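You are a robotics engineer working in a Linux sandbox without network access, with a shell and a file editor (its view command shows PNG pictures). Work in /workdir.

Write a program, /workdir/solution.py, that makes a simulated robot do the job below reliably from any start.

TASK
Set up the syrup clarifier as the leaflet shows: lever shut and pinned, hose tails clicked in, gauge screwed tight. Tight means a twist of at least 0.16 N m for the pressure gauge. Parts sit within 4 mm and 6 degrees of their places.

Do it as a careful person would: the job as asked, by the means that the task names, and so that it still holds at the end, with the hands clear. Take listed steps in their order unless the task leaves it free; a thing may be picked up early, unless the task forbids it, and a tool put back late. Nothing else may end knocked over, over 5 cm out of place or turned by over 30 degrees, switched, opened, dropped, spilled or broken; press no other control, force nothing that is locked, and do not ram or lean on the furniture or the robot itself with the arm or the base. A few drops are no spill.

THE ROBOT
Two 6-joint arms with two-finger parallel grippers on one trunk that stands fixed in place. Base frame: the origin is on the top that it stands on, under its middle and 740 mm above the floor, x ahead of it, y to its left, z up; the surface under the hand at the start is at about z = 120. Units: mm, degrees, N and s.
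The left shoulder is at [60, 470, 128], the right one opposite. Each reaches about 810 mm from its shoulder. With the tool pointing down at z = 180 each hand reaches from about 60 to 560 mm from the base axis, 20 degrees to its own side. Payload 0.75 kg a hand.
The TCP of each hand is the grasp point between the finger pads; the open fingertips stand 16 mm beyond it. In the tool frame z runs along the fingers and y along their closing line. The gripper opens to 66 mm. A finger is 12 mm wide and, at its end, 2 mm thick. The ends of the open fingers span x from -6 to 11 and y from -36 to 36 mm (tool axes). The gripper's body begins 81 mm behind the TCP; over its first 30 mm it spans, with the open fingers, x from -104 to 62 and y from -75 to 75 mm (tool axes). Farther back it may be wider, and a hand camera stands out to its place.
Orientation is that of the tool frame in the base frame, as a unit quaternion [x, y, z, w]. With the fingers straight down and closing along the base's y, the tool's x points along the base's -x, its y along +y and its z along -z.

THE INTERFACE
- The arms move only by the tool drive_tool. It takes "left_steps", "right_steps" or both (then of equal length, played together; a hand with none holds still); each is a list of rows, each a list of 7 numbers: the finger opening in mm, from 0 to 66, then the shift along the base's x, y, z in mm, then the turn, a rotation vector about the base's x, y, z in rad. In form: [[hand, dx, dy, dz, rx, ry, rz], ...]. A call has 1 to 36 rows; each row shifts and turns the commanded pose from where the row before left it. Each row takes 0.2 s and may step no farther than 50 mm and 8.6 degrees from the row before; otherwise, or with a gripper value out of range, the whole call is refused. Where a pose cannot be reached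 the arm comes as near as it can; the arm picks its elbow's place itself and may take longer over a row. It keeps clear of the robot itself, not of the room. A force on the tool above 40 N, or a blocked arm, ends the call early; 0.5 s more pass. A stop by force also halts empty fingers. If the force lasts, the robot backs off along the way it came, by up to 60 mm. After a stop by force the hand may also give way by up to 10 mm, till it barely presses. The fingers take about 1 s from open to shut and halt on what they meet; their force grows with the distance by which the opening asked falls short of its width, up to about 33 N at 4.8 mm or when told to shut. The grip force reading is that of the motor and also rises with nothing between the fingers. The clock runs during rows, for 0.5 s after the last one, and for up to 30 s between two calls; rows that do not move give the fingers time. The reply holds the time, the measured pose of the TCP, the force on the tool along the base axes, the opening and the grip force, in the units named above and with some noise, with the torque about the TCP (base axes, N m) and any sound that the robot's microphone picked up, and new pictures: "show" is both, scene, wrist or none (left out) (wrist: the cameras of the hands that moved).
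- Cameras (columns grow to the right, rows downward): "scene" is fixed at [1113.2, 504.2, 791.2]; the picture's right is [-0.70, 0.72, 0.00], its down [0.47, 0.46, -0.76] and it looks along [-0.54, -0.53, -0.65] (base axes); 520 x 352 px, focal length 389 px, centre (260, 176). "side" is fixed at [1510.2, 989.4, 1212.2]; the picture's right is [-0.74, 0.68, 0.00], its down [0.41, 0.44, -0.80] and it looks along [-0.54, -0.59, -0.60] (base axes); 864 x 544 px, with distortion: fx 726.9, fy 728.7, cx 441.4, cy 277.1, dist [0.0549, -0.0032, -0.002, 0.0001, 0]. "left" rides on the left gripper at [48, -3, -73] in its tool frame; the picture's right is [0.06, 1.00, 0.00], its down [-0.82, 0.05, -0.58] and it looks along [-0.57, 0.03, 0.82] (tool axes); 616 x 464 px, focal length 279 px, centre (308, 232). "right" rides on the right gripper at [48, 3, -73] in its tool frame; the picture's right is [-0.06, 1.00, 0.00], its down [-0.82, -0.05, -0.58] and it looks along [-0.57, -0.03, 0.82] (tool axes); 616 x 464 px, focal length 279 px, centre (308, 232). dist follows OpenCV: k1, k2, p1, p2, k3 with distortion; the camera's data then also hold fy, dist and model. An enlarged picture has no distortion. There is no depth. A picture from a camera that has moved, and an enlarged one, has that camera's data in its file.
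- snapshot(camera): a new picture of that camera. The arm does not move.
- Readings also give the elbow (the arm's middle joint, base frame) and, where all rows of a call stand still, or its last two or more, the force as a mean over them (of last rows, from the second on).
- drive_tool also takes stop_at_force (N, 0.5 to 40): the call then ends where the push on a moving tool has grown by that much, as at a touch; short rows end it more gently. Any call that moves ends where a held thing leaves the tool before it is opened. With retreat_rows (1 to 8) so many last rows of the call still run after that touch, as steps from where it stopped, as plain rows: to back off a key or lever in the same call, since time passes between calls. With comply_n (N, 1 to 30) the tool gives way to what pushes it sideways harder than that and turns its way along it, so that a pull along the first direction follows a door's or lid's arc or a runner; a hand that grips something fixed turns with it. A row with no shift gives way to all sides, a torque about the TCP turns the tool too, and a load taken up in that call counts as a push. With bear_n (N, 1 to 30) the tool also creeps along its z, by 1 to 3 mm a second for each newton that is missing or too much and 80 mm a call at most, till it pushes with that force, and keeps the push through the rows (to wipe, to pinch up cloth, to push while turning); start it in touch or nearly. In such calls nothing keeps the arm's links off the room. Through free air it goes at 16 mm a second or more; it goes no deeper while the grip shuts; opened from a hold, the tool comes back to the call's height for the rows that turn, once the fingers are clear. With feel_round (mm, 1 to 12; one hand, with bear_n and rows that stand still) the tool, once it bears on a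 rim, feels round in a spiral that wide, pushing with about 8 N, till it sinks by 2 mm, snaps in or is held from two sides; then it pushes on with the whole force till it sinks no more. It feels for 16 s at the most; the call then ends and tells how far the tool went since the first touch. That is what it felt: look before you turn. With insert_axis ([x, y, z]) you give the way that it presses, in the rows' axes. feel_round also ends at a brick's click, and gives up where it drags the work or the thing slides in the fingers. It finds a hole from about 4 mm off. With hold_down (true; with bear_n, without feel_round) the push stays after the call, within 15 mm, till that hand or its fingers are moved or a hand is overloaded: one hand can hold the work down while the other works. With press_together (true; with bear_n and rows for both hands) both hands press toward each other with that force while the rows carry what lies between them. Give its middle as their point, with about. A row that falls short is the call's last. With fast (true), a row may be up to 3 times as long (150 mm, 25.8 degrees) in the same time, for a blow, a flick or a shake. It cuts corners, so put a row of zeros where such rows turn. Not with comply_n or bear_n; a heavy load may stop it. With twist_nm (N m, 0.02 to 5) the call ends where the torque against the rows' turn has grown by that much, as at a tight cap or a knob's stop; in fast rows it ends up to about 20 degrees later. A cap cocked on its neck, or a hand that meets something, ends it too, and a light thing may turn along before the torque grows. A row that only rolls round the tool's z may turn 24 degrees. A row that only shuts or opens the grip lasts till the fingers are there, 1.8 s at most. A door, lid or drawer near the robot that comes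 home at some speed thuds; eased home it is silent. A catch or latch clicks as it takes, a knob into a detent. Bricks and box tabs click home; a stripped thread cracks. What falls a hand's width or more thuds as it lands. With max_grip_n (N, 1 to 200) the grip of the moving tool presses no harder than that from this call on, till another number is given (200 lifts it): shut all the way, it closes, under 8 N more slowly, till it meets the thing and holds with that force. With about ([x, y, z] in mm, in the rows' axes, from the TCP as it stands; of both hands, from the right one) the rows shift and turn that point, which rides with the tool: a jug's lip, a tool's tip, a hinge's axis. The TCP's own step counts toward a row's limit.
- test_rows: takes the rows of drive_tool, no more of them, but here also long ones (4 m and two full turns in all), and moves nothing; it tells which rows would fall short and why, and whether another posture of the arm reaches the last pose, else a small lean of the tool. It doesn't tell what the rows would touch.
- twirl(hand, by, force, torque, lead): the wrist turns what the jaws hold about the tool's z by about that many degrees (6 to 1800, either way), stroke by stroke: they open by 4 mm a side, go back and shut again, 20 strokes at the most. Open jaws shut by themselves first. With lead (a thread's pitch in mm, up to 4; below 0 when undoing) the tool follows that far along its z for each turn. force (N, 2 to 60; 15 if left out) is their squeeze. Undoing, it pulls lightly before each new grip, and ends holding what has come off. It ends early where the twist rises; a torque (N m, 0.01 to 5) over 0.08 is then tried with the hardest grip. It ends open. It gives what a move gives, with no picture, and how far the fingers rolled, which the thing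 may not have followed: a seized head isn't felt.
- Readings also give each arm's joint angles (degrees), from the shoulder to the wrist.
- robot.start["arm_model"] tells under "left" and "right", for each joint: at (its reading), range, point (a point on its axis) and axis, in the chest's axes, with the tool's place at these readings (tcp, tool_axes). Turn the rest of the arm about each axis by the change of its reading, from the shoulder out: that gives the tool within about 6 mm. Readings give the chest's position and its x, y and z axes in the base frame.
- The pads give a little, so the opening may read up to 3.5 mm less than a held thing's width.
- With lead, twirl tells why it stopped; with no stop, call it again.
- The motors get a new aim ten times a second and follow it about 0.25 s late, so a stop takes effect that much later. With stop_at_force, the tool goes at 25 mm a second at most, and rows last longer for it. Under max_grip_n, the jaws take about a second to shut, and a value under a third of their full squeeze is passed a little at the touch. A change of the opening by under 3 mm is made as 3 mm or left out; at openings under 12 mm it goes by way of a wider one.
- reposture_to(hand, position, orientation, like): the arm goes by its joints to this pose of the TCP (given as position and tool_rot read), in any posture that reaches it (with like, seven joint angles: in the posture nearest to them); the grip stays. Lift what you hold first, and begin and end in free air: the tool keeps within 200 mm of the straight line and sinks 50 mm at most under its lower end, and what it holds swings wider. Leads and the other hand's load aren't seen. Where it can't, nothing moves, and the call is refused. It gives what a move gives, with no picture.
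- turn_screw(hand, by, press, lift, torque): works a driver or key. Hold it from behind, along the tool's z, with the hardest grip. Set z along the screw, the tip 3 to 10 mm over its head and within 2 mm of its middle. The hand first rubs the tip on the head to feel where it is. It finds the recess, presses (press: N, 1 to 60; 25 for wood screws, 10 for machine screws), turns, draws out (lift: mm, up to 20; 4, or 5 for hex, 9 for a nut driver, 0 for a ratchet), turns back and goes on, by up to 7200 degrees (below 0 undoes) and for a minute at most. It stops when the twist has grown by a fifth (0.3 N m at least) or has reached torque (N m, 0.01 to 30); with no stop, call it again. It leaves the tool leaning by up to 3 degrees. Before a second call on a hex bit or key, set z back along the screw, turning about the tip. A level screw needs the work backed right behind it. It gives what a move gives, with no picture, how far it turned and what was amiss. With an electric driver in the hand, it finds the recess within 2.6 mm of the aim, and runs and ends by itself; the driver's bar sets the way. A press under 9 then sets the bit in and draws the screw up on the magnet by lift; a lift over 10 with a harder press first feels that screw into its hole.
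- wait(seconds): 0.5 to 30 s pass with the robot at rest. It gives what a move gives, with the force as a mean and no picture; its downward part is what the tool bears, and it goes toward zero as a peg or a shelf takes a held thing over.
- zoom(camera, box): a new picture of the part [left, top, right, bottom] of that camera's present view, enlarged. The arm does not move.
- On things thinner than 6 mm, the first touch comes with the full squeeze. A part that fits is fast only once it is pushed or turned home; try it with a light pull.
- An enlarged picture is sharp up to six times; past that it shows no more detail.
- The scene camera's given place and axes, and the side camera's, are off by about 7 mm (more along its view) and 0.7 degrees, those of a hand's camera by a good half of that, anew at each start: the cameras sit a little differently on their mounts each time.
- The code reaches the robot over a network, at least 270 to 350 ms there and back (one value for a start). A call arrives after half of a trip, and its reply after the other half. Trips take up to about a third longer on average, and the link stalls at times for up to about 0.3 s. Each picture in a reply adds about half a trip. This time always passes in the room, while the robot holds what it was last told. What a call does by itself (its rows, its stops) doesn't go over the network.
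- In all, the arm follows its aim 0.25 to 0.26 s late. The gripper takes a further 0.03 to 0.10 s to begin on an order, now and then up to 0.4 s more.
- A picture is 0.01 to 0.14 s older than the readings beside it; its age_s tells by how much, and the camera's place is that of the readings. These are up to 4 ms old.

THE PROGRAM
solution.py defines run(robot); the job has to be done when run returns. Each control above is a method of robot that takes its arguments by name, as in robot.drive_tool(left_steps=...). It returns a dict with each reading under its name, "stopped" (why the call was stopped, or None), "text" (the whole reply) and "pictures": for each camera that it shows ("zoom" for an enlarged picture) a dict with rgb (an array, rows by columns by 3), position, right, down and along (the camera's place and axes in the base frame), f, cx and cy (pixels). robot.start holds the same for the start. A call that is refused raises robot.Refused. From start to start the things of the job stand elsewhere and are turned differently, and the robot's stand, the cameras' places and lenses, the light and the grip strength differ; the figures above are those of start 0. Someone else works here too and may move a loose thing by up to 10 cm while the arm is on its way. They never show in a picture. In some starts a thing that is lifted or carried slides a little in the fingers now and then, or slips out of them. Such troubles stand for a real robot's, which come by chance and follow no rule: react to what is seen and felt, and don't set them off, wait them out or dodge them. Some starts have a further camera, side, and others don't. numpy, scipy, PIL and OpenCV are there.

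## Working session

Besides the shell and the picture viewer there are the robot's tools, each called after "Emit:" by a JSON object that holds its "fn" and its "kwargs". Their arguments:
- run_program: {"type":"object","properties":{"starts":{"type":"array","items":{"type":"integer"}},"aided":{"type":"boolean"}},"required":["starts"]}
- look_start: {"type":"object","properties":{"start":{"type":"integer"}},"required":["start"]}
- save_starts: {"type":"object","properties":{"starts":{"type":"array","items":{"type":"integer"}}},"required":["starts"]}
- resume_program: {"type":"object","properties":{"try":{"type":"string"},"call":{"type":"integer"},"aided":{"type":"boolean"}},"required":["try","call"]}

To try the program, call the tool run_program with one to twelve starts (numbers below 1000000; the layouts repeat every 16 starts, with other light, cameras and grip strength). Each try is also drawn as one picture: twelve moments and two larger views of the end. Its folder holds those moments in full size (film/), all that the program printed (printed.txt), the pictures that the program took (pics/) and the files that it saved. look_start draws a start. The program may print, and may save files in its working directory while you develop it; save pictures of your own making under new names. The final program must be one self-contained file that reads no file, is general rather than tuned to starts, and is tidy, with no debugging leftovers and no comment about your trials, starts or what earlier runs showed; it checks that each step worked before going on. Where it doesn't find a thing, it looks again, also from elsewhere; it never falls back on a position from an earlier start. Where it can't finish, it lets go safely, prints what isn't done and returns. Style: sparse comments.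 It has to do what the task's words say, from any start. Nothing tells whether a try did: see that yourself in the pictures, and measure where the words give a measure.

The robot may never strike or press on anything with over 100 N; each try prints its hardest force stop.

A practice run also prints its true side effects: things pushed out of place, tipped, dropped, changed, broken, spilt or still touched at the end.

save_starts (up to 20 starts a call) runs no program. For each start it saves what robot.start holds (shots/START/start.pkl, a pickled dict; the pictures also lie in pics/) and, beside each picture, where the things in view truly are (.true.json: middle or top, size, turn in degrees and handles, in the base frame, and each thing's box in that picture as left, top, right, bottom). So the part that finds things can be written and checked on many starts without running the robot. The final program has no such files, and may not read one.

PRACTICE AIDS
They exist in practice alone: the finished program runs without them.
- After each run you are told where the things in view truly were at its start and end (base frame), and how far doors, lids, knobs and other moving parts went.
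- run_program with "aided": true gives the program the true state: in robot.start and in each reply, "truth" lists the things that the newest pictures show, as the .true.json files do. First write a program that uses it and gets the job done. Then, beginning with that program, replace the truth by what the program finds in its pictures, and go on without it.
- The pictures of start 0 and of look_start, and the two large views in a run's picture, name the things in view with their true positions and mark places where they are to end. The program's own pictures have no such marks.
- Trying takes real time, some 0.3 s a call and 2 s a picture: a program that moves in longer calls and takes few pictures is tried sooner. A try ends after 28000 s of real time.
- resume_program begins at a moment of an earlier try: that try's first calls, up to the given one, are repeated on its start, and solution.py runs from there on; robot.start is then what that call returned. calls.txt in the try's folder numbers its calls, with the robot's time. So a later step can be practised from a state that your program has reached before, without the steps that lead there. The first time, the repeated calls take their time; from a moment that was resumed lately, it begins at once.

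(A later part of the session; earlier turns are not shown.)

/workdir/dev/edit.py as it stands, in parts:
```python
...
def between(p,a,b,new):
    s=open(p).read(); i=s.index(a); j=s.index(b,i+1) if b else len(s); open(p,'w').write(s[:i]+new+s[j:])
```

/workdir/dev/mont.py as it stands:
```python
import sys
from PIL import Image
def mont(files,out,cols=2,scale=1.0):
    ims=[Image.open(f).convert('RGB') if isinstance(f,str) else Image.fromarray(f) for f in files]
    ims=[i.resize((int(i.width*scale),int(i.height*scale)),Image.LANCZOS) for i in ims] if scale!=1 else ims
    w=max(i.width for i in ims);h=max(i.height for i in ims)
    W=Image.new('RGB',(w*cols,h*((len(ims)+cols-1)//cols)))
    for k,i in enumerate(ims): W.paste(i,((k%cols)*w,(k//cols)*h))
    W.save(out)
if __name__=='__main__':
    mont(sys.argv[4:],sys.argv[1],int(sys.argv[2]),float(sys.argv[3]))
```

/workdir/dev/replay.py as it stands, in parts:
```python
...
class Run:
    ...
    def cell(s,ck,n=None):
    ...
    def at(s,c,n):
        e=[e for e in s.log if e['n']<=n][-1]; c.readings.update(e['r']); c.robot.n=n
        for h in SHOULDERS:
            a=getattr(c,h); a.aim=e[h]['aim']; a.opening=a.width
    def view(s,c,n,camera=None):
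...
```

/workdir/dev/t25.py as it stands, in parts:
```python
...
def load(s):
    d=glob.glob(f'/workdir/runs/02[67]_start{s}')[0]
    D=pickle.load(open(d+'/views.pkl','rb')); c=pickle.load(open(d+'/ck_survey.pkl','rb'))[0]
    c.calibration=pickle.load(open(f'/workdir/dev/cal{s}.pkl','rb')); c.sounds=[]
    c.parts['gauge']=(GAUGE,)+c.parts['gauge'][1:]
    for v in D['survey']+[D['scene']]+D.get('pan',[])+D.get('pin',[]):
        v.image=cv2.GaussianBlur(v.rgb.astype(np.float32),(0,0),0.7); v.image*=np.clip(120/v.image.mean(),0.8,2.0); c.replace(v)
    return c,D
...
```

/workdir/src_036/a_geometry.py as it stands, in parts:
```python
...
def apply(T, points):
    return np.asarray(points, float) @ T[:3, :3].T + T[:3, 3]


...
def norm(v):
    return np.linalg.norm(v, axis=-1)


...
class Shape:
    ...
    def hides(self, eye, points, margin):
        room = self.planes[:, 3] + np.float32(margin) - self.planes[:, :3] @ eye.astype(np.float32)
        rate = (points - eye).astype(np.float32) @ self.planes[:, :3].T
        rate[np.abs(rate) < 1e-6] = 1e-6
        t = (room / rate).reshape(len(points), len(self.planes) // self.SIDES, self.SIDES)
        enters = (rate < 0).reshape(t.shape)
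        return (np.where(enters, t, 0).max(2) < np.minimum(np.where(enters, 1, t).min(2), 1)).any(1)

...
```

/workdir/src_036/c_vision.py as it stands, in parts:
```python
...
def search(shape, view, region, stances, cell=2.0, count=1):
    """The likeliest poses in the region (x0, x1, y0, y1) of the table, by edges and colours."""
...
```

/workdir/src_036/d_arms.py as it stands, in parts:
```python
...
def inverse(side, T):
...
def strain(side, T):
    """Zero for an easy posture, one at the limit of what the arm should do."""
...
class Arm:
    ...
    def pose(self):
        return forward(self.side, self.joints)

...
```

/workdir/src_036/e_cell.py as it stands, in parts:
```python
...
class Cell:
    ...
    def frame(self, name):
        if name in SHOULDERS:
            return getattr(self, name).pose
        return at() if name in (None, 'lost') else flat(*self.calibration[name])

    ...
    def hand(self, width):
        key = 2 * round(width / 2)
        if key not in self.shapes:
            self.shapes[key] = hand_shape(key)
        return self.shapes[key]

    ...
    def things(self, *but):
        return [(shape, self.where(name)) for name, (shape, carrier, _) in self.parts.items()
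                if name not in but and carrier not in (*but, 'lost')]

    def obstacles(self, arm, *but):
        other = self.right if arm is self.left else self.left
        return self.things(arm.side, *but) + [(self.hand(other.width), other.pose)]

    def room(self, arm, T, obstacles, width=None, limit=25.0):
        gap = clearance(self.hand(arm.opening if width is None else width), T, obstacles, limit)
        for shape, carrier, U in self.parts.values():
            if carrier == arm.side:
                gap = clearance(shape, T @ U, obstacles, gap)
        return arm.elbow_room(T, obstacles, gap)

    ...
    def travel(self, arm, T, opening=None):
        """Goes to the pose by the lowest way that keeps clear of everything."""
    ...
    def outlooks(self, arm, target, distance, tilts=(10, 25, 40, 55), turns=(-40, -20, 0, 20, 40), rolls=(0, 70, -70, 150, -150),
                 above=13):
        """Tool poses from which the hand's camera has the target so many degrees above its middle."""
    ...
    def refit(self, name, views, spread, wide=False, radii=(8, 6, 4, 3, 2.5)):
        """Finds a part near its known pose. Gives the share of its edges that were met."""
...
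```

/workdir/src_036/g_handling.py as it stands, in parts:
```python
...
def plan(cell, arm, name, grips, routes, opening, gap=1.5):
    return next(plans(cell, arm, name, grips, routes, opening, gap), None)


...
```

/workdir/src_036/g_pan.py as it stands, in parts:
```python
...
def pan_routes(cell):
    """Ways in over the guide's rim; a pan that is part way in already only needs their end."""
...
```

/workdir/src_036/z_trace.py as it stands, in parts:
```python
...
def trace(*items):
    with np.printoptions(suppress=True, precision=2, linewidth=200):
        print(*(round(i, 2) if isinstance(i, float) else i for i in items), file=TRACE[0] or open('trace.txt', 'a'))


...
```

```bash
cd /workdir; for s in 60 61 62 63 64 65 66 67 68 69 73 75; do python3 - $s <<'E'
import sys,re,numpy as np
s=sys.argv[1]; L=open(f'/workdir/runs/036_start{s}/trace.txt').read().split('\n')
low=[(i,l) for i,l in enumerate(L) if l.startswith('refit') and float(re.search(r' (\d\.\d+) \[',l).group(1))<0.5]
ob=[(i,l) for i,l in enumerate(L) if l.startswith('observe') and float(l.split()[5])<0.6]
hung=[float(l.split()[5]) for l in L if l.startswith('hung')]
feel=[]; 
for l in L:
    if l.startswith('     feel'): last=int(l.split()[1])
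    if l.startswith('  in '): feel.append(last)
print(s,'low refits',[(i,' '.join(l.split('[')[0].split()[1:])) for i,l in low],'\n   low obs',[(i,' '.join(l.split()[1:4]+l.split()[5:6])) for i,l in ob],'\n   hung',hung,'stalls',feel,'tips',sum(l.startswith('  tip') for l in L)//2, 'stops',[l[:90] for l in L if 'stopped' in l and 'left the tool' not in l])
E
done
```

```text
60 low refits [(112, 'pan 0.0'), (113, 'pan 0.0'), (124, 'pan 0.0'), (125, 'pan 0.0'), (136, 'pan 0.0'), (137, 'pan 0.0'), (148, 'pan 0.0'), (149, 'pan 0.0')] 
   low obs [(103, 'press right False 0.52'), (104, 'press right True 0.55'), (106, 'press right False 0.52'), (107, 'press right True 0.55'), (109, 'press right False 0.53'), (110, 'press right True 0.55'), (115, 'press right False 0.41'), (116, 'press right True 0.48'), (118, 'press right False 0.41'), (119, 'press right True 0.48'), (121, 'press right False 0.4'), (122, 'press right True 0.48'), (127, 'press right False 0.51'), (128, 'press right True 0.51'), (130, 'press right False 0.51'), (131, 'press right True 0.51'), (133, 'press right False 0.52'), (134, 'press right True 0.51'), (139, 'press right False 0.53'), (140, 'press right True 0.54'), (142, 'press right False 0.53'), (143, 'press right True 0.53'), (145, 'press right False 0.52'), (146, 'press right True 0.53'), (424, 'press left False 0.57'), (425, 'press left True 0.57'), (426, 'press left False 0.56'), (427, 'press left True 0.56'), (428, 'press left False 0.56'), (429, 'press left True 0.55'), (524, 'rack scene True 0.55'), (526, 'rack scene True 0.58'), (676, 'press right False 0.59'), (706, 'press right False 0.57'), (707, 'press right True 0.59'), (708, 'press right False 0.58'), (709, 'press right True 0.59'), (737, 'press right False 0.58'), (738, 'press right True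 0.58'), (739, 'press right False 0.58'), (740, 'press right True 0.59')] 
   hung [1.89, 2.68, 1.12, 3.71, 2.79, 3.44, 3.86, 1.65] stalls [2, 3, 1, 0, 0] tips 5 stops []
61 low refits [(108, 'pan 0.0'), (109, 'pan 0.0'), (112, 'pan 0.0'), (113, 'pan 0.0'), (116, 'pan 0.0'), (117, 'pan 0.0'), (120, 'pan 0.0'), (121, 'pan 0.0'), (147, 'pad 3 0.39'), (355, 'end 7 0.36'), (728, 'gauge 0.49')] 
   low obs [(46, 'tray left False 0.49'), (47, 'tray left True 0.51'), (48, 'tray left False 0.44'), (49, 'tray left True 0.5'), (105, 'press right False 0.54'), (124, 'press left False 0.55'), (125, 'press left True 0.58'), (126, 'press left False 0.59'), (127, 'press left True 0.58'), (417, 'press left False 0.59'), (418, 'press left True 0.59'), (419, 'press left False 0.56'), (420, 'press left True 0.56'), (672, 'press right False 0.58'), (673, 'press right True 0.59'), (674, 'press right False 0.59'), (675, 'press right True 0.59'), (705, 'press right False 0.59'), (706, 'press right True 0.59')] 
   hung [2.05, 6.53, 8.32, 7.72, 2.34, 1.93, 2.74, 2.24, 3.38, 2.26, 1.65] stalls [1, 1, 3, 0] tips 4 stops []
62 low refits [] 
   low obs [(404, 'press left False 0.57'), (405, 'press left True 0.56'), (406, 'press left False 0.57'), (407, 'press left True 0.56'), (408, 'press left False 0.55'), (409, 'press left True 0.54')] 
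   hung [2.55, 2.85, 3.04, 2.02, 4.04, 1.14, 1.93, 3.54] stalls [0, 1, 0, 1] tips 4 stops []
63 low refits [(326, 'frame 5 0.17'), (340, 'frame 5 0.2'), (345, 'frame 5 0.25')] 
   low obs [(48, 'tray left False 0.53'), (50, 'tray left False 0.16'), (51, 'tray left True 0.33'), (72, 'tray left False 0.22'), (406, 'rack scene True 0.59'), (488, 'press left False 0.58'), (489, 'press left True 0.59')] 
   hung [1.79, 1.37, 2.14, 1.67, 2.53, 1.95, 5.84, 1.85] stalls [1, 3, 1, 2] tips 4 stops []
64 low refits [(117, 'pan 0.0'), (118, 'pan 0.0'), (121, 'pan 0.0'), (122, 'pan 0.0'), (125, 'pan 0.0'), (126, 'pan 0.0'), (129, 'pan 0.0'), (130, 'pan 0.0')] 
   low obs [(46, 'tray left False 0.38'), (47, 'tray left True 0.39'), (114, 'press right False 0.56'), (312, 'rack right False 0.55'), (313, 'rack right True 0.57'), (314, 'rack right False 0.58'), (315, 'rack right True 0.56'), (316, 'rack right False 0.55'), (317, 'rack right True 0.57'), (343, 'rack right False 0.56')] 
   hung [2.35, 3.66, 2.94, 2.25, 3.17, 4.52, 2.92, 3.1] stalls [0, 1, 2, 4, 1] tips 5 stops []
65 low refits [(67, 'pan 0.46'), (121, 'pan 0.0'), (122, 'pan 0.0'), (125, 'pan 0.0'), (126, 'pan 0.0'), (129, 'pan 0.0'), (130, 'pan 0.0'), (133, 'pan 0.0'), (134, 'pan 0.0')] 
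   low obs [(137, 'press left False 0.54'), (138, 'press left True 0.59'), (409, 'press left False 0.57'), (410, 'press left True 0.57'), (411, 'press left False 0.57'), (412, 'press left True 0.58'), (483, 'press right False 0.58'), (486, 'press right True 0.59'), (562, 'press right False 0.59'), (563, 'press right True 0.59'), (564, 'press right False 0.58'), (565, 'press right True 0.59'), (591, 'press right False 0.57'), (592, 'press right True 0.58')] 
   hung [3.32, 3.83, 2.76, 1.82, 3.2, 2.92, 2.78, 5.14] stalls [1, 1, 0, 0] tips 4 stops []
66 low refits [(140, 'pan 0.44'), (252, 'ribbed 6 0.42'), (304, 'frame 5 0.43'), (359, 'end 7 0.29'), (541, 'red 0.48')] 
   low obs [(32, 'press left False 0.42'), (151, 'press left False 0.58'), (152, 'press left True 0.58'), (153, 'press left False 0.58'), (154, 'press left True 0.58'), (460, 'press right False 0.55'), (634, 'press right False 0.57'), (635, 'press right True 0.57'), (636, 'press right False 0.58'), (637, 'press right True 0.57')] 
   hung [3.58, 5.97, 4.03, 2.71, 1.72, 2.18, 2.61, 3.78] stalls [1, 3, 5, 3] tips 4 stops []
67 low refits [] 
   low obs [(26, 'tray left False 0.42'), (48, 'tray left False 0.24'), (49, 'tray left True 0.43'), (50, 'tray left False 0.16'), (51, 'tray left True 0.36'), (161, 'press left False 0.59'), (169, 'press left False 0.59'), (170, 'press left True 0.59'), (441, 'press left False 0.59'), (442, 'press left True 0.59')] 
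   hung [3.51, 2.21, 2.72, 2.63, 1.07, 1.33, 3.05, 3.08] stalls [0, 2, 2, 0] tips 4 stops []
68 low refits [(109, 'pan 0.0'), (110, 'pan 0.0'), (113, 'pan 0.0'), (114, 'pan 0.0'), (117, 'pan 0.0'), (118, 'pan 0.0'), (121, 'pan 0.0'), (122, 'pan 0.0'), (210, 'pad 2 0.47'), (318, 'pad 0 0.37'), (346, 'end 7 0.48'), (473, 'red 0.49')] 
   low obs [(17, 'press right False 0.23'), (33, 'press left False 0.35'), (49, 'tray left False 0.42'), (50, 'tray left True 0.43'), (51, 'tray left False 0.54'), (52, 'tray left True 0.54'), (125, 'press left False 0.56'), (126, 'press left True 0.57'), (127, 'press left False 0.57'), (128, 'press left True 0.55'), (130, 'press left False 0.55'), (131, 'press left True 0.57'), (310, 'rack right False 0.56'), (311, 'rack right True 0.59'), (408, 'press left False 0.57'), (409, 'press left True 0.56'), (410, 'press left False 0.56'), (411, 'press left True 0.57'), (412, 'press left False 0.56'), (413, 'press left True 0.55')] 
   hung [2.96, 4.92, 4.22, 3.21, 4.33, 5.74, 4.73, 1.39] stalls [1, 2, 5, 0] tips 4 stops []
69 low refits [(229, 'ribbed 6 0.32'), (243, 'ribbed 6 0.35'), (364, 'end 7 0.29'), (370, 'end 7 0.18'), (371, 'end 7 0.37'), (381, 'end 7 0.21'), (589, 'blue 0.41')] 
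   low obs [(46, 'tray left False 0.52'), (47, 'tray left True 0.52'), (48, 'tray left False 0.09'), (49, 'tray left True 0.2'), (357, 'rack scene True 0.59')] 
   hung [2.6, 2.79, 2.13, 3.08, 1.72, 2.35, 2.09, 2.4] stalls [0, 1, 2, 2, 2] tips 5 stops []
73 low refits [(136, 'pan 0.0'), (137, 'pan 0.0'), (140, 'pan 0.0'), (141, 'pan 0.0'), (144, 'pan 0.0'), (145, 'pan 0.0'), (148, 'pan 0.0'), (149, 'pan 0.0')] 
   low obs [(46, 'tray left False 0.36'), (47, 'tray left True 0.4'), (683, 'press right False 0.59'), (684, 'press right True 0.58'), (685, 'press right False 0.59'), (686, 'press right True 0.58')] 
   hung [1.4, 0.68, 1.36, 2.81, 4.02, 2.48, 4.57, 2.5] stalls [1, 0, 2, 0] tips 4 stops []
75 low refits [(123, 'pan 0.0'), (124, 'pan 0.0'), (127, 'pan 0.0'), (128, 'pan 0.0'), (131, 'pan 0.0'), (132, 'pan 0.0'), (135, 'pan 0.0'), (136, 'pan 0.0'), (300, 'frame 5 0.49')] 
   low obs [(47, 'tray left False 0.37'), (48, 'tray left True 0.48'), (49, 'tray left False 0.5'), (50, 'tray left True 0.5'), (139, 'press left False 0.54')] 
   hung [2.44, 4.64, 2.0, 4.58, 5.49, 2.45, 3.3, 5.36] stalls [0, 3, 1, 0] tips 4 stops []
```

```bash
cd /workdir; python3 dev/mont.py pics/a.png 4 0.6 $(for s in 60 61 64 65 68 73 75 62 63 66 67 69; do ls runs/036_start$s/laypan*.png | tail -1; done) && echo ok
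```

```text
ok
```

View /workdir/pics/a.png

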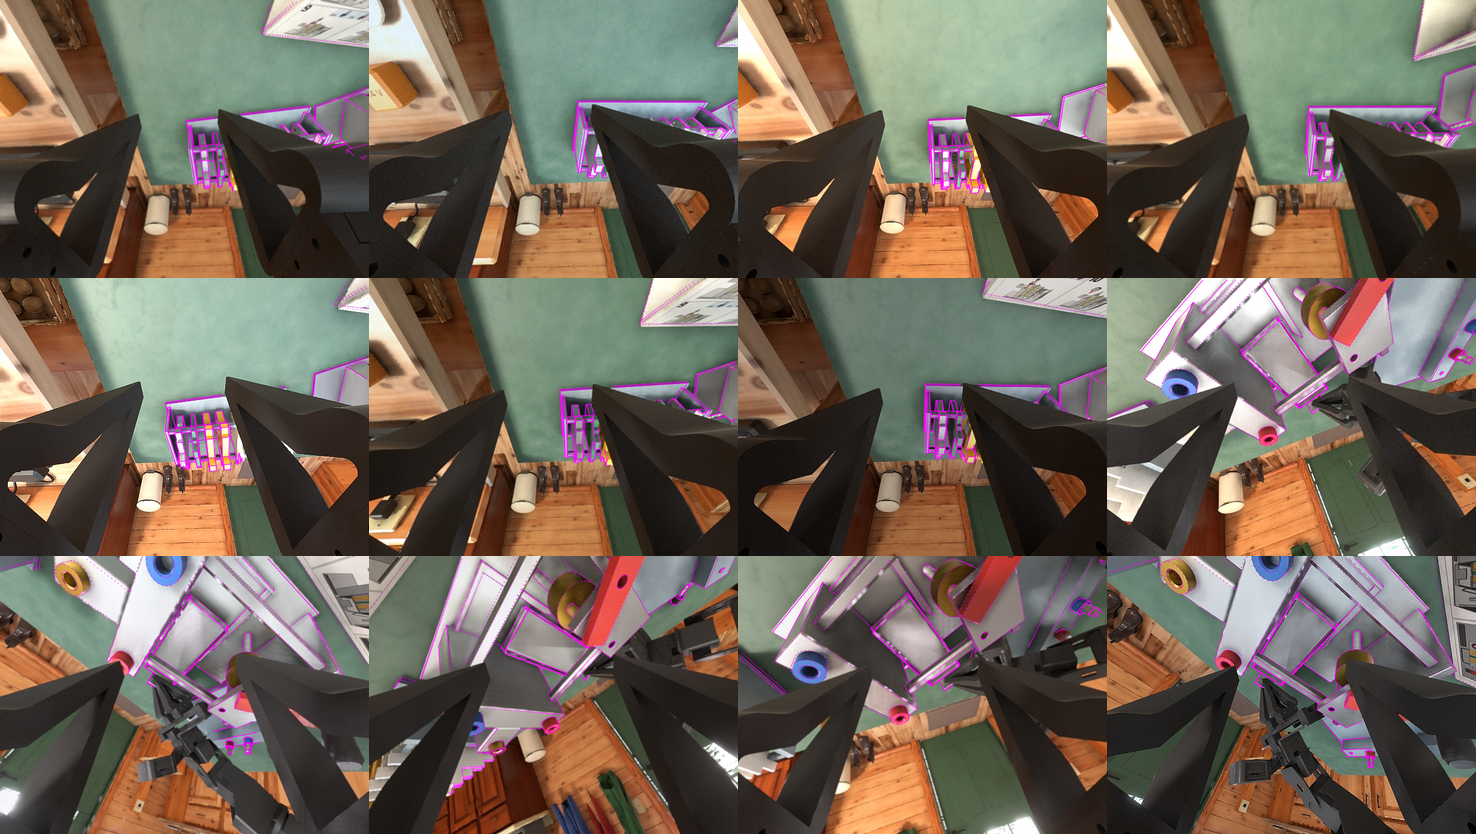

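```bash
cd /workdir; ls runs/036_start{63,69,75}/seek{frame,ribbed,end}* 2>/dev/null; python3 dev/mont.py pics/a.png 3 0.8 $(ls runs/036_start{63,69,75}/seek{frame,ribbed,end}* 2>/dev/null | head -9) && echo ok; cat dev/replay.py; sed -n 340,350p runs/036_start63/trace.txt | cut -c1-120;  sed -n 362,392p runs/036_start69/trace.txt | cut -c1-120
```

```text
runs/036_start63/seekend_7493.png
runs/036_start63/seekend_7495.png
runs/036_start63/seekframe_5382.png
runs/036_start63/seekframe_5402.png
runs/036_start69/seekend_7471.png
runs/036_start69/seekribbed_6284.png
runs/036_start69/seekribbed_6305.png
runs/036_start75/seekframe_5373.png
runs/036_start75/seekframe_5375.png
ok
from truth import *
import io
from PIL import Image
class Run:
    def __init__(s,name):
        s.d=f'/workdir/runs/{name}'; s.log=pickle.load(open(s.d+'/log.pkl','rb'))
        files=[f for f in sorted(glob.glob(s.d+'/pics/*.png'),key=lambda f:int(os.path.basename(f).split('_')[0])) if '/000_' not in f]
        ns=[int(l.split()[0]) for l in open(s.d+'/calls.txt') if l.split()[-1] in('snapshot','zoom')]
        s.pics={n:[(os.path.basename(f)[:-4].split('_')[1],f)] for n,f in zip(ns[-len(files):],files)}
    def before(s,n,k): return [m for m in sorted(s.pics) if m<=n][-k:]
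    def cell(s,ck,n=None):
        c,k,start=pickle.load(open(f'{s.d}/ck_{ck}.pkl','rb'))
        class R: pass
        R.start=start; R.n=k; R.Refused=KeyError; c.robot=R
        for key,(sh,ca,T) in c.parts.items():
            new={'press':PRESS,'rack':RACK,'tray':TRAY,'lever':LEVER,'gauge':GAUGE,'leaflet':LEAFLET,'pin':PIN,'pan':PAN,**TAILS}.get(key) or PLATES[key.split()[0]]
            c.parts[key]=(new,ca,T)
        if n: s.at(c,n)
        return c
    def at(s,c,n):
        e=[e for e in s.log if e['n']<=n][-1]; c.readings.update(e['r']); c.robot.n=n
        for h in SHOULDERS:
            a=getattr(c,h); a.aim=e[h]['aim']; a.opening=a.width
    def view(s,c,n,camera=None):
        s.at(c,n); k,f=s.pics[n][0]; j=json.load(open(f[:-4]+'.json'))
        pic=dict(j); pic['rgb']=np.array(Image.open(f).convert('RGB'))
        if k=='zoom':
            k=min(('scene','left','right'),key=lambda h: norm(np.array(j['position'])-(c.scene.given[:3,3] if h=='scene' else read_pose(c.readings,h)[:3,3])))
        v=View(k,pic); arm=getattr(c,k) if k in SHOULDERS else None
        v.pose=c.calibration.camera(v,c.calibration.x)
        v.hands=[(c.hand(a.width),a.pose) for a in (c.left,c.right) if a is not arm]
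        if arm: v.hands.append((Shape(c.hand(arm.width).pieces[5:],20),c.calibration.tool(v,c.calibration.x)))
        v.n=n
        return v
   travel right False [-0.06  0.57  0.83]
refit frame 5 0.2 [ 0.25  0.03 -0.08  0.08  0.05  0.03]
refit frame 5 0.65 [ 5.63 -2.5  -4.85  8.36  0.13 -1.34]
take frame 5 15.2 16 [ 0.19  0.13  0.64 -0.2   0.04 -0.07]
   travel right False [0.11 0.62 2.09]
observe press left False 2.68 0.67 [-0.5  -0.93  0.04  0.06  0.12 -0.02]
refit frame 5 0.25 [ 0.01  0.38  0.77  0.07 -0.01 -0.02]
refit frame 5 0.94 [ 0.07 -5.14 -7.65 -9.34 -0.06  0.33]
     lower [-54.89 -15.07  88.98] 0.02 [-2.6 -7.  -4.1]
     lower [-45.45 -11.63  82.49] 0.03 [-3.4 -6.5 -3.8]
     lower [-34.12  -8.37  75.57] -0.38 [-4.3 -8.  -4.1]
refit end 7 0.64 [-5.25 12.11 -8.11  3.98 -0.87 -0.6 ]
plan end 7 0.81 tilts 40.82 45.52 grip [-0.    4.84 22.29] [ 0.   -0.71 -0.71] to [400.49  49.17 159.6 ]
   travel right False [ 0.36 -0.01  0.64]
refit end 7 0.29 [-0.14  0.    0.59 -0.42  0.19 -0.06]
refit end 7 0.65 [  5.38   1.01 -22.04  12.09   1.47  -1.1 ]
take end 7 13.7 14 [ 1.2   0.76  1.59 -0.14  0.12 -0.25]
   travel right False [-2.    0.85 -9.39]
   anchored [-2.1   1.05 -8.78]
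observe press left False 2.84 0.66 [ 1.33 -0.54  0.29  0.06  0.07 -0.27]
refit end 7 0.18 [ 0.01  0.69  0.8  -0.78 -0.03 -0.  ]
refit end 7 0.37 [ -0.05 -13.9    4.37 -11.18  -0.24   0.1 ]
     lower [-53.81 -18.93  89.39] 0.46 [-1.7 -6.9 -6.2]
     lower [-43.48 -14.01  83.01] 0.57 [-2.3 -7.5 -6.1]
     lower [-32.25 -12.09  76.71] 0.73 [-2.1 -7.1 -5.5]
     lower [-22.15  -9.12  69.96] 0.42 [-2.  -7.1 -5.2]
     lower [-16.04  -7.    62.02] 1.15 [-2.6 -7.8 -4.7]
     lower [-11.31  -4.88  48.37] 0.41 [-2.4 -8.3 -5.4]
     lower [-8.89 -2.68 37.96] 2.83 [-3.3 -7.2 -3.5]
     lower [-7.56  1.47 38.69] 16.52 [ -7.5 -10.4   4.5]
observe press left False 2.71 0.64 [ 0.13  0.08  0.36  0.05  0.1  -0.01]
refit end 7 0.21 [-0.07 -0.16  0.85 -0.59  0.04  0.  ]
refit end 7 0.9 [  1.21 -11.39   1.58 -13.97   0.39  -0.33]
     lower [-55.13 -21.08  91.13] 2.25 [-1.9 -7.5 -6.9]
     lower [-43.05 -17.83  83.43] 0.98 [-2.4 -7.9 -7.7]
     lower [-32.89 -14.23  75.95] 0.03 [-2.9 -8.2 -7.3]
     lower [-21.84  -9.81  70.75] 1.21 [-3.  -9.8 -7.6]
     lower [-16.28  -6.69  62.18] 1.31 [-3.9 -9.1 -6.9]
     lower [-11.18  -4.87  49.41] 1.43 [-3.8 -8.9 -6.4]
     lower [-6.01 -5.4  38.66] 3.53 [-1.9 -4.4 -4.3]
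     lower [-3.4  -2.65 23.81] 1.83 [ -5.3 -10.3  -6.9]
     lower [-2.04 -2.17 13.17] 4.32 [-4.3 -7.7 -6.8]
```

View /workdir/pics/a.png

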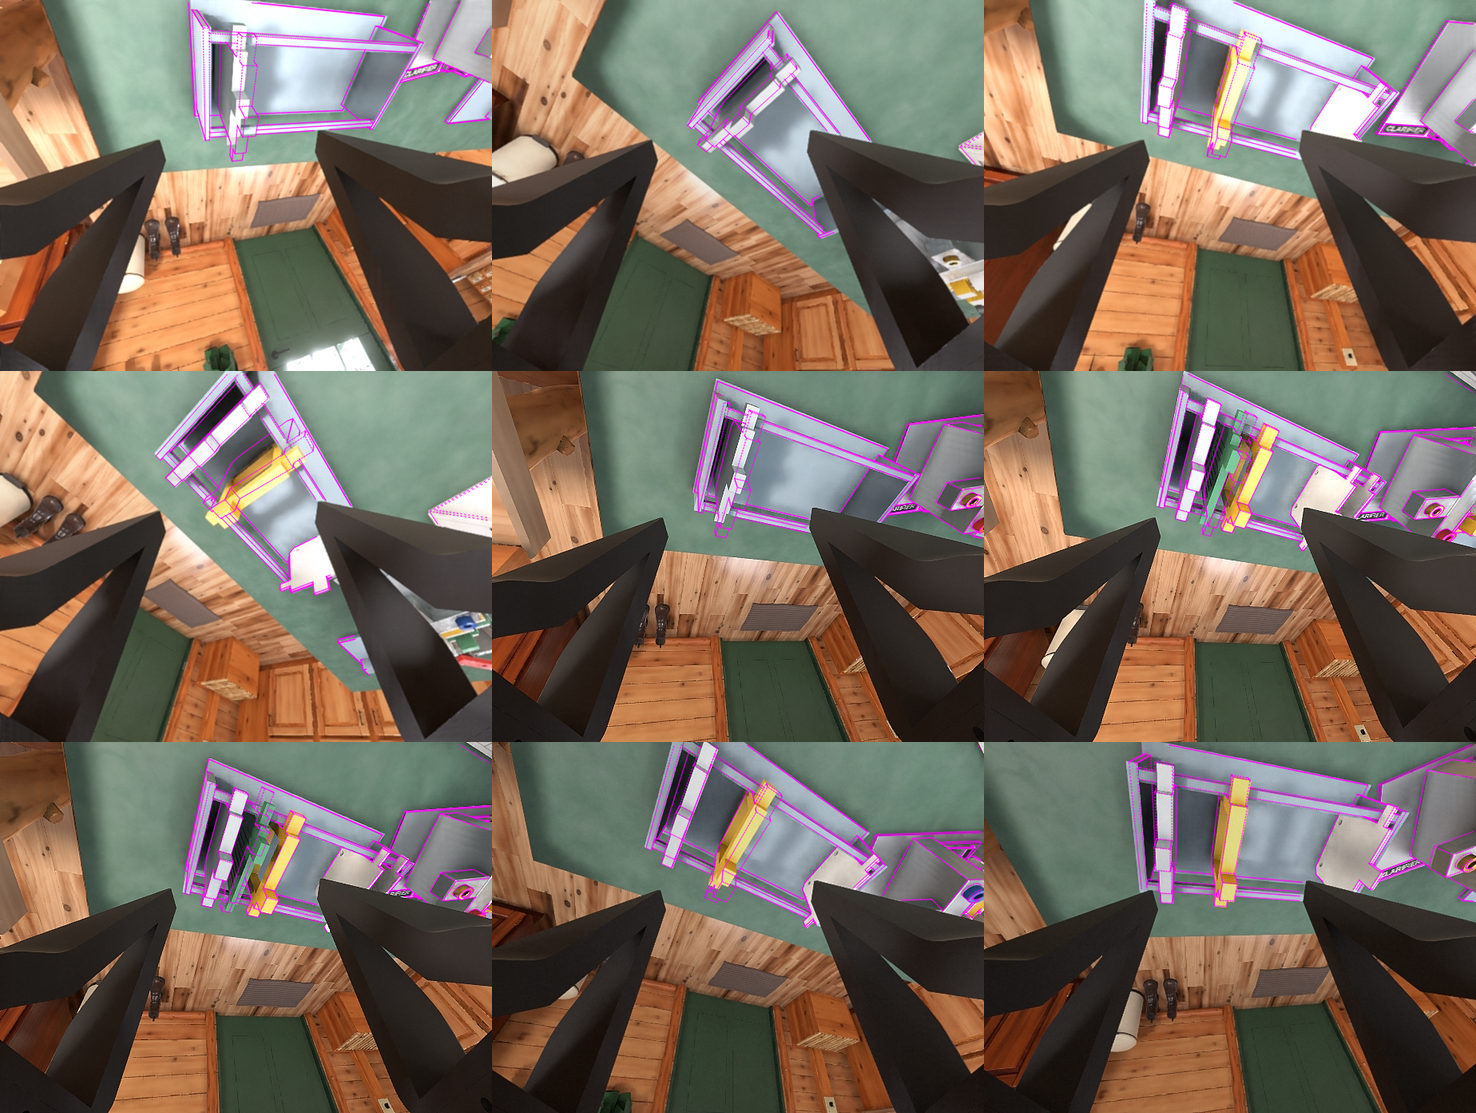

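```bash
cd /workdir/dev; cat > t60.py <<'E'
from replay import *
for s in map(int,sys.argv[1:]):
    r=Run(f'036_start{s}'); c=r.cell(2); c.shapes={}; lib.TRACE[0]=io.StringIO()
    routes=pan_routes(c); G,route=plan(c,c.left,'pan',TAB_GRIPS,lambda G:routes,12); P=c.frame('press')
    avoid=[(shape,Y@U) for Y in route for shape,U in ((c.hand(12),G),(PAN,at()))]
    pts=apply(P,[(38,y,25) for y in (-150,-110,-70,-30,0)]); ob=c.obstacles(c.right)+avoid; out=[]
    for d,above in ((280,16),(330,16),(380,16),(280,28),(330,28),(380,28)):
        poses=list(c.outlooks(c.right,pts.mean(0),d,range(-10,61,10),range(-75,76,15),(0,50,-50),above))
        ok=[T for T in poses if c.room(c.right,T,ob,limit=35)>=35]
        def hid(T):
            eye=c.eye(c.right,T)[:3,3]; return np.mean(np.any([sh.hides(apply(inv(U),eye),apply(inv(U),pts),0) for sh,U in c.things('pan')],0))
        out.append(f'{d}/{above}: {len(poses)} {len(ok)} {min(map(hid,ok),default=9):.1f}')
    print(s,*out,sep=' | ',flush=True)
E
python3 t60.py 60 61 64 65 68 73 75 62
```

```text
60 | 280/16: 74 0 9.0 | 330/16: 77 21 0.0 | 380/16: 82 33 0.0 | 280/28: 66 6 0.0 | 330/28: 66 37 0.0 | 380/28: 64 41 0.0
61 | 280/16: 62 0 9.0 | 330/16: 65 21 0.2 | 380/16: 66 24 0.2 | 280/28: 50 2 0.0 | 330/28: 51 21 0.2 | 380/28: 53 29 0.2
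64 | 280/16: 82 0 9.0 | 330/16: 87 34 0.0 | 380/16: 87 45 0.0 | 280/28: 73 10 0.0 | 330/28: 75 46 0.0 | 380/28: 71 47 0.0
65 | 280/16: 97 0 9.0 | 330/16: 99 37 0.0 | 380/16: 96 38 0.0 | 280/28: 83 13 0.0 | 330/28: 79 43 0.0 | 380/28: 75 42 0.0
68 | 280/16: 94 0 9.0 | 330/16: 94 40 0.0 | 380/16: 93 49 0.0 | 280/28: 77 13 0.0 | 330/28: 75 48 0.0 | 380/28: 75 52 0.0
73 | 280/16: 79 0 9.0 | 330/16: 82 29 0.0 | 380/16: 87 37 0.0 | 280/28: 69 7 0.0 | 330/28: 72 39 0.0 | 380/28: 65 38 0.0
75 | 280/16: 73 0 9.0 | 330/16: 78 25 0.0 | 380/16: 79 35 0.0 | 280/28: 65 4 0.0 | 330/28: 64 36 0.0 | 380/28: 63 40 0.0
62 | 280/16: 109 2 0.0 | 330/16: 105 45 0.0 | 380/16: 104 51 0.0 | 280/28: 99 26 0.0 | 330/28: 95 57 0.0 | 380/28: 81 50 0.0
```

```bash
cd /workdir; for s in 60 61 62 63 64 65 66 67 68 69 73 75; do python3 - $s <<'E'
import sys,re,numpy as np,pickle
s=sys.argv[1]; L=open(f'/workdir/runs/036_start{s}/trace.txt').read().split('\n')
log=pickle.load(open(f'/workdir/runs/036_start{s}/log.pkl','rb'))
ff=max(e['r'].get('left_finger_force',0) for e in log)
name=None; rows=[]
for l in L:
    if l.startswith('plan'): name=l.split()[1]; tilt=l.split()[4]
    if name in('red','blue'):
        if l.startswith('take'): rows=[]
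        if l.startswith('  push'):
            a=re.findall(r'\[([^\]]*)\]',l); rows.append(f"{l.split()[1]}:{float(a[0].split()[2]):.1f}/{float(a[1].split()[2]):.0f}")
        if l.startswith('seated'): print(s,f'grip {ff:.0f}',name,tilt,*rows,'->',re.findall(r'\[([^\]]*)\]',l)[0].split()[2],l.split(']')[1])
E
done
```

```text
60 grip 34 red 50.0 6:0.2/6 11:-0.7/8 16:-0.7/11 20:-0.8/13 24:-2.2/18 28:-3.4/24 31:-3.4/23 34:-3.5/29 -> 1.18  [
60 grip 34 red 50.0 6:-0.1/10 11:-0.2/15 16:-0.7/19 20:-3.7/24 -> -0.29  ['snap'
60 grip 34 blue 50.0 6:0.4/11 11:-0.8/13 -> -0.13  ['snap'
61 grip 34 red 50.0 6:0.8/4 11:0.6/8 16:0.5/11 20:0.3/16 24:-0.5/16 -> 0.08  ['snap'
61 grip 34 blue 40.0 6:0.9/12 11:0.8/15 16:-0.6/17 -> -0.33  ['snap'
62 grip 34 red 50.0 6:0.4/11 11:-0.7/18 -> 0.1  ['snap'
62 grip 34 blue 40.0 6:0.6/12 11:-0.4/14 16:-2.2/21 20:-3.5/24 -> -0.29  ['snap', 'pop', 'snap'
63 grip 34 red 50.0 6:1.5/4 11:1.5/7 16:1.1/13 20:0.8/17 24:-1.5/19 -> 0.28  ['snap'
63 grip 34 blue 40.0 6:0.8/7 11:0.7/14 16:0.2/18 20:-1.6/22 -> -0.08  ['snap'
64 grip 34 red 50.0 6:0.9/6 11:0.8/8 16:0.7/12 20:0.6/15 24:0.4/19 28:-3.8/22 31:-3.8/20 34:-3.8/28 -> 1.1  [
64 grip 34 red 50.0 6:0.6/3 11:0.4/6 16:0.5/9 20:0.3/13 24:-1.6/18 -> -0.23  ['snap'
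64 grip 34 blue 50.0 6:0.7/4 11:0.6/8 16:0.5/11 20:0.3/15 24:-1.8/16 -> -0.38  ['snap'
65 grip 34 red 40.0 6:1.2/6 11:-0.1/8 16:-1.1/9 20:-2.7/13 -> 0.94  ['snap'
65 grip 34 blue 40.0 6:1.2/6 11:1.1/7 16:0.9/13 20:1.0/13 24:0.8/18 28:-0.3/21 -> -0.2  ['snap'
66 grip 30 red 50.0 6:3.4/4 11:1.5/10 16:0.3/16 20:0.3/18 24:-1.1/17 -> 0.26  ['snap'
66 grip 30 blue 40.0 6:2.5/3 11:2.5/3 16:0.6/10 20:0.6/14 24:-0.3/15 -> -0.22  ['snap'
67 grip 34 red 60.0 6:0.9/5 11:0.9/9 16:0.7/12 20:-0.2/17 24:-2.7/22 -> -0.01  ['snap'
67 grip 34 blue 60.0 6:0.6/11 11:-0.6/16 -> -0.03  ['snap'
68 grip 34 red 50.0 6:0.0/3 11:0.0/8 16:-0.2/11 20:-1.2/15 -> 0.55  ['snap'
68 grip 34 blue 50.0 6:1.5/10 11:1.4/17 16:0.4/19 -> -0.09  ['snap'
69 grip 34 red 50.0 6:-0.3/11 11:-2.4/14 -> 0.2  ['snap'
69 grip 34 blue 40.0 6:1.2/3 11:1.0/6 16:-0.2/10 20:-2.2/13 24:-3.5/16 28:-3.7/19 31:-3.9/24 34:-4.0/28 -> 1.09  [
69 grip 34 blue 40.0 6:0.7/8 11:-0.5/14 16:-2.2/16 20:-4.2/22 -> 0.04  ['snap'
73 grip 33 red 50.0 6:0.4/6 11:-1.4/14 16:-2.2/17 -> 0.05  ['snap'
73 grip 33 blue 40.0 6:0.8/4 11:0.7/7 16:0.5/11 20:-0.3/14 -> -0.08  ['snap'
75 grip 34 red 50.0 6:1.1/8 11:1.0/18 16:0.1/19 -> 0.24  ['snap'
75 grip 34 blue 50.0 6:1.1/4 11:1.1/6 16:0.9/14 20:0.9/16 24:-0.9/18 -> -0.41  ['snap'
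```

```bash
cd /workdir/dev; cat edit.py; python3 - <<'E'
from edit import *
# watch backs off when it finds no room
between('src/e_cell.py',"        poses = list(self.outlooks(arm, target, distance, range(-10, 61, 10)","    def refit(self","""
        def merit(T):
            eye = self.eye(arm, T)[:3, 3]
            far = norm(target - eye)
            alike = sum(max(0, 0.55 - norm(eye - view.pose[:3, 3]) / far) for view in unlike)
            return (target - eye) @ direction / far - 4 * alike - 0.1 * strain(arm.side, T) - 0.0003 * abs(inverse(arm.side, T)[5])

        def hidden(T):
            eye = self.eye(arm, T)[:3, 3]
            return np.mean(np.any([s.hides(apply(inv(U), eye), apply(inv(U), points), 0) for s, U in obstacles], 0))

        for more in (0, 45, 90):
            poses = self.outlooks(arm, target, distance + more, range(-10, 61, 10), range(-75, 76, 15), (0, 50, -50), above)
            fair = (T for T in sorted(poses, key=merit, reverse=True) if self.room(arm, T, obstacles, limit=gap) >= gap)
            options = list(itertools.islice(fair, 12))
            if options:
                self.travel(arm, max(options, key=lambda T: merit(T) - hidden(T)), None if arm.load else 66)
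                return True
        return False

""")
E
grep -n -A32 "def watch" ../src/e_cell.py
```

```text
import os; os.chdir('/workdir')
def sub(p,a,b,cnt=1):
    s=open(p).read(); assert s.count(a)>=1,(p,a); open(p,'w').write(s.replace(a,b) if cnt==0 else s.replace(a,b,cnt))
def between(p,a,b,new):
    s=open(p).read(); i=s.index(a); j=s.index(b,i+1) if b else len(s); open(p,'w').write(s[:i]+new+s[j:])
226:    def watch(self, arm, points, distance, direction, avoid=(), gap=25, above=16, unlike=()):
227-        """Brings the hand's camera to see the points, nearly along the direction and unlike earlier views. Gives whether it could."""
228-        points, direction = np.array(points, float), np.array(direction, float) / norm(direction)
229-        target, obstacles = points.mean(0), self.obstacles(arm) + list(avoid)
230-
231-        def merit(T):
232-            eye = self.eye(arm, T)[:3, 3]
233-            far = norm(target - eye)
234-            alike = sum(max(0, 0.55 - norm(eye - view.pose[:3, 3]) / far) for view in unlike)
235-            return (target - eye) @ direction / far - 4 * alike - 0.1 * strain(arm.side, T) - 0.0003 * abs(inverse(arm.side, T)[5])
236-
237-        def hidden(T):
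238-            eye = self.eye(arm, T)[:3, 3]
239-            return np.mean(np.any([s.hides(apply(inv(U), eye), apply(inv(U), points), 0) for s, U in obstacles], 0))
240-
241-        for more in (0, 45, 90):
242-            poses = self.outlooks(arm, target, distance + more, range(-10, 61, 10), range(-75, 76, 15), (0, 50, -50), above)
243-            fair = (T for T in sorted(poses, key=merit, reverse=True) if self.room(arm, T, obstacles, limit=gap) >= gap)
244-            options = list(itertools.islice(fair, 12))
245-            if options:
246-                self.travel(arm, max(options, key=lambda T: merit(T) - hidden(T)), None if arm.load else 66)
247-                return True
248-        return False
249-
250-    def refit(self, name, views, spread, wide=False, radii=(8, 6, 4, 3, 2.5)):
251-        """Finds a part near its known pose. Gives the share of its edges that were met."""
252-        (shape, carrier, U), T, others = self.parts[name], self.where(name), self.things(name)
253-        spread = pivoted(spread, apply(inv(U), PINCH)) if carrier in SHOULDERS else spread
254-        starts = [T] + (align(shape, T, views[0], spread, others) if wide else [])
255-        U, _, share = best_fit(shape, starts, views, spread, others, radii)
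256-        trace('refit', name, share, untwist(inv(T) @ U))
257-        if share > 0.4:
258-            self.put(name, carrier, U)
```

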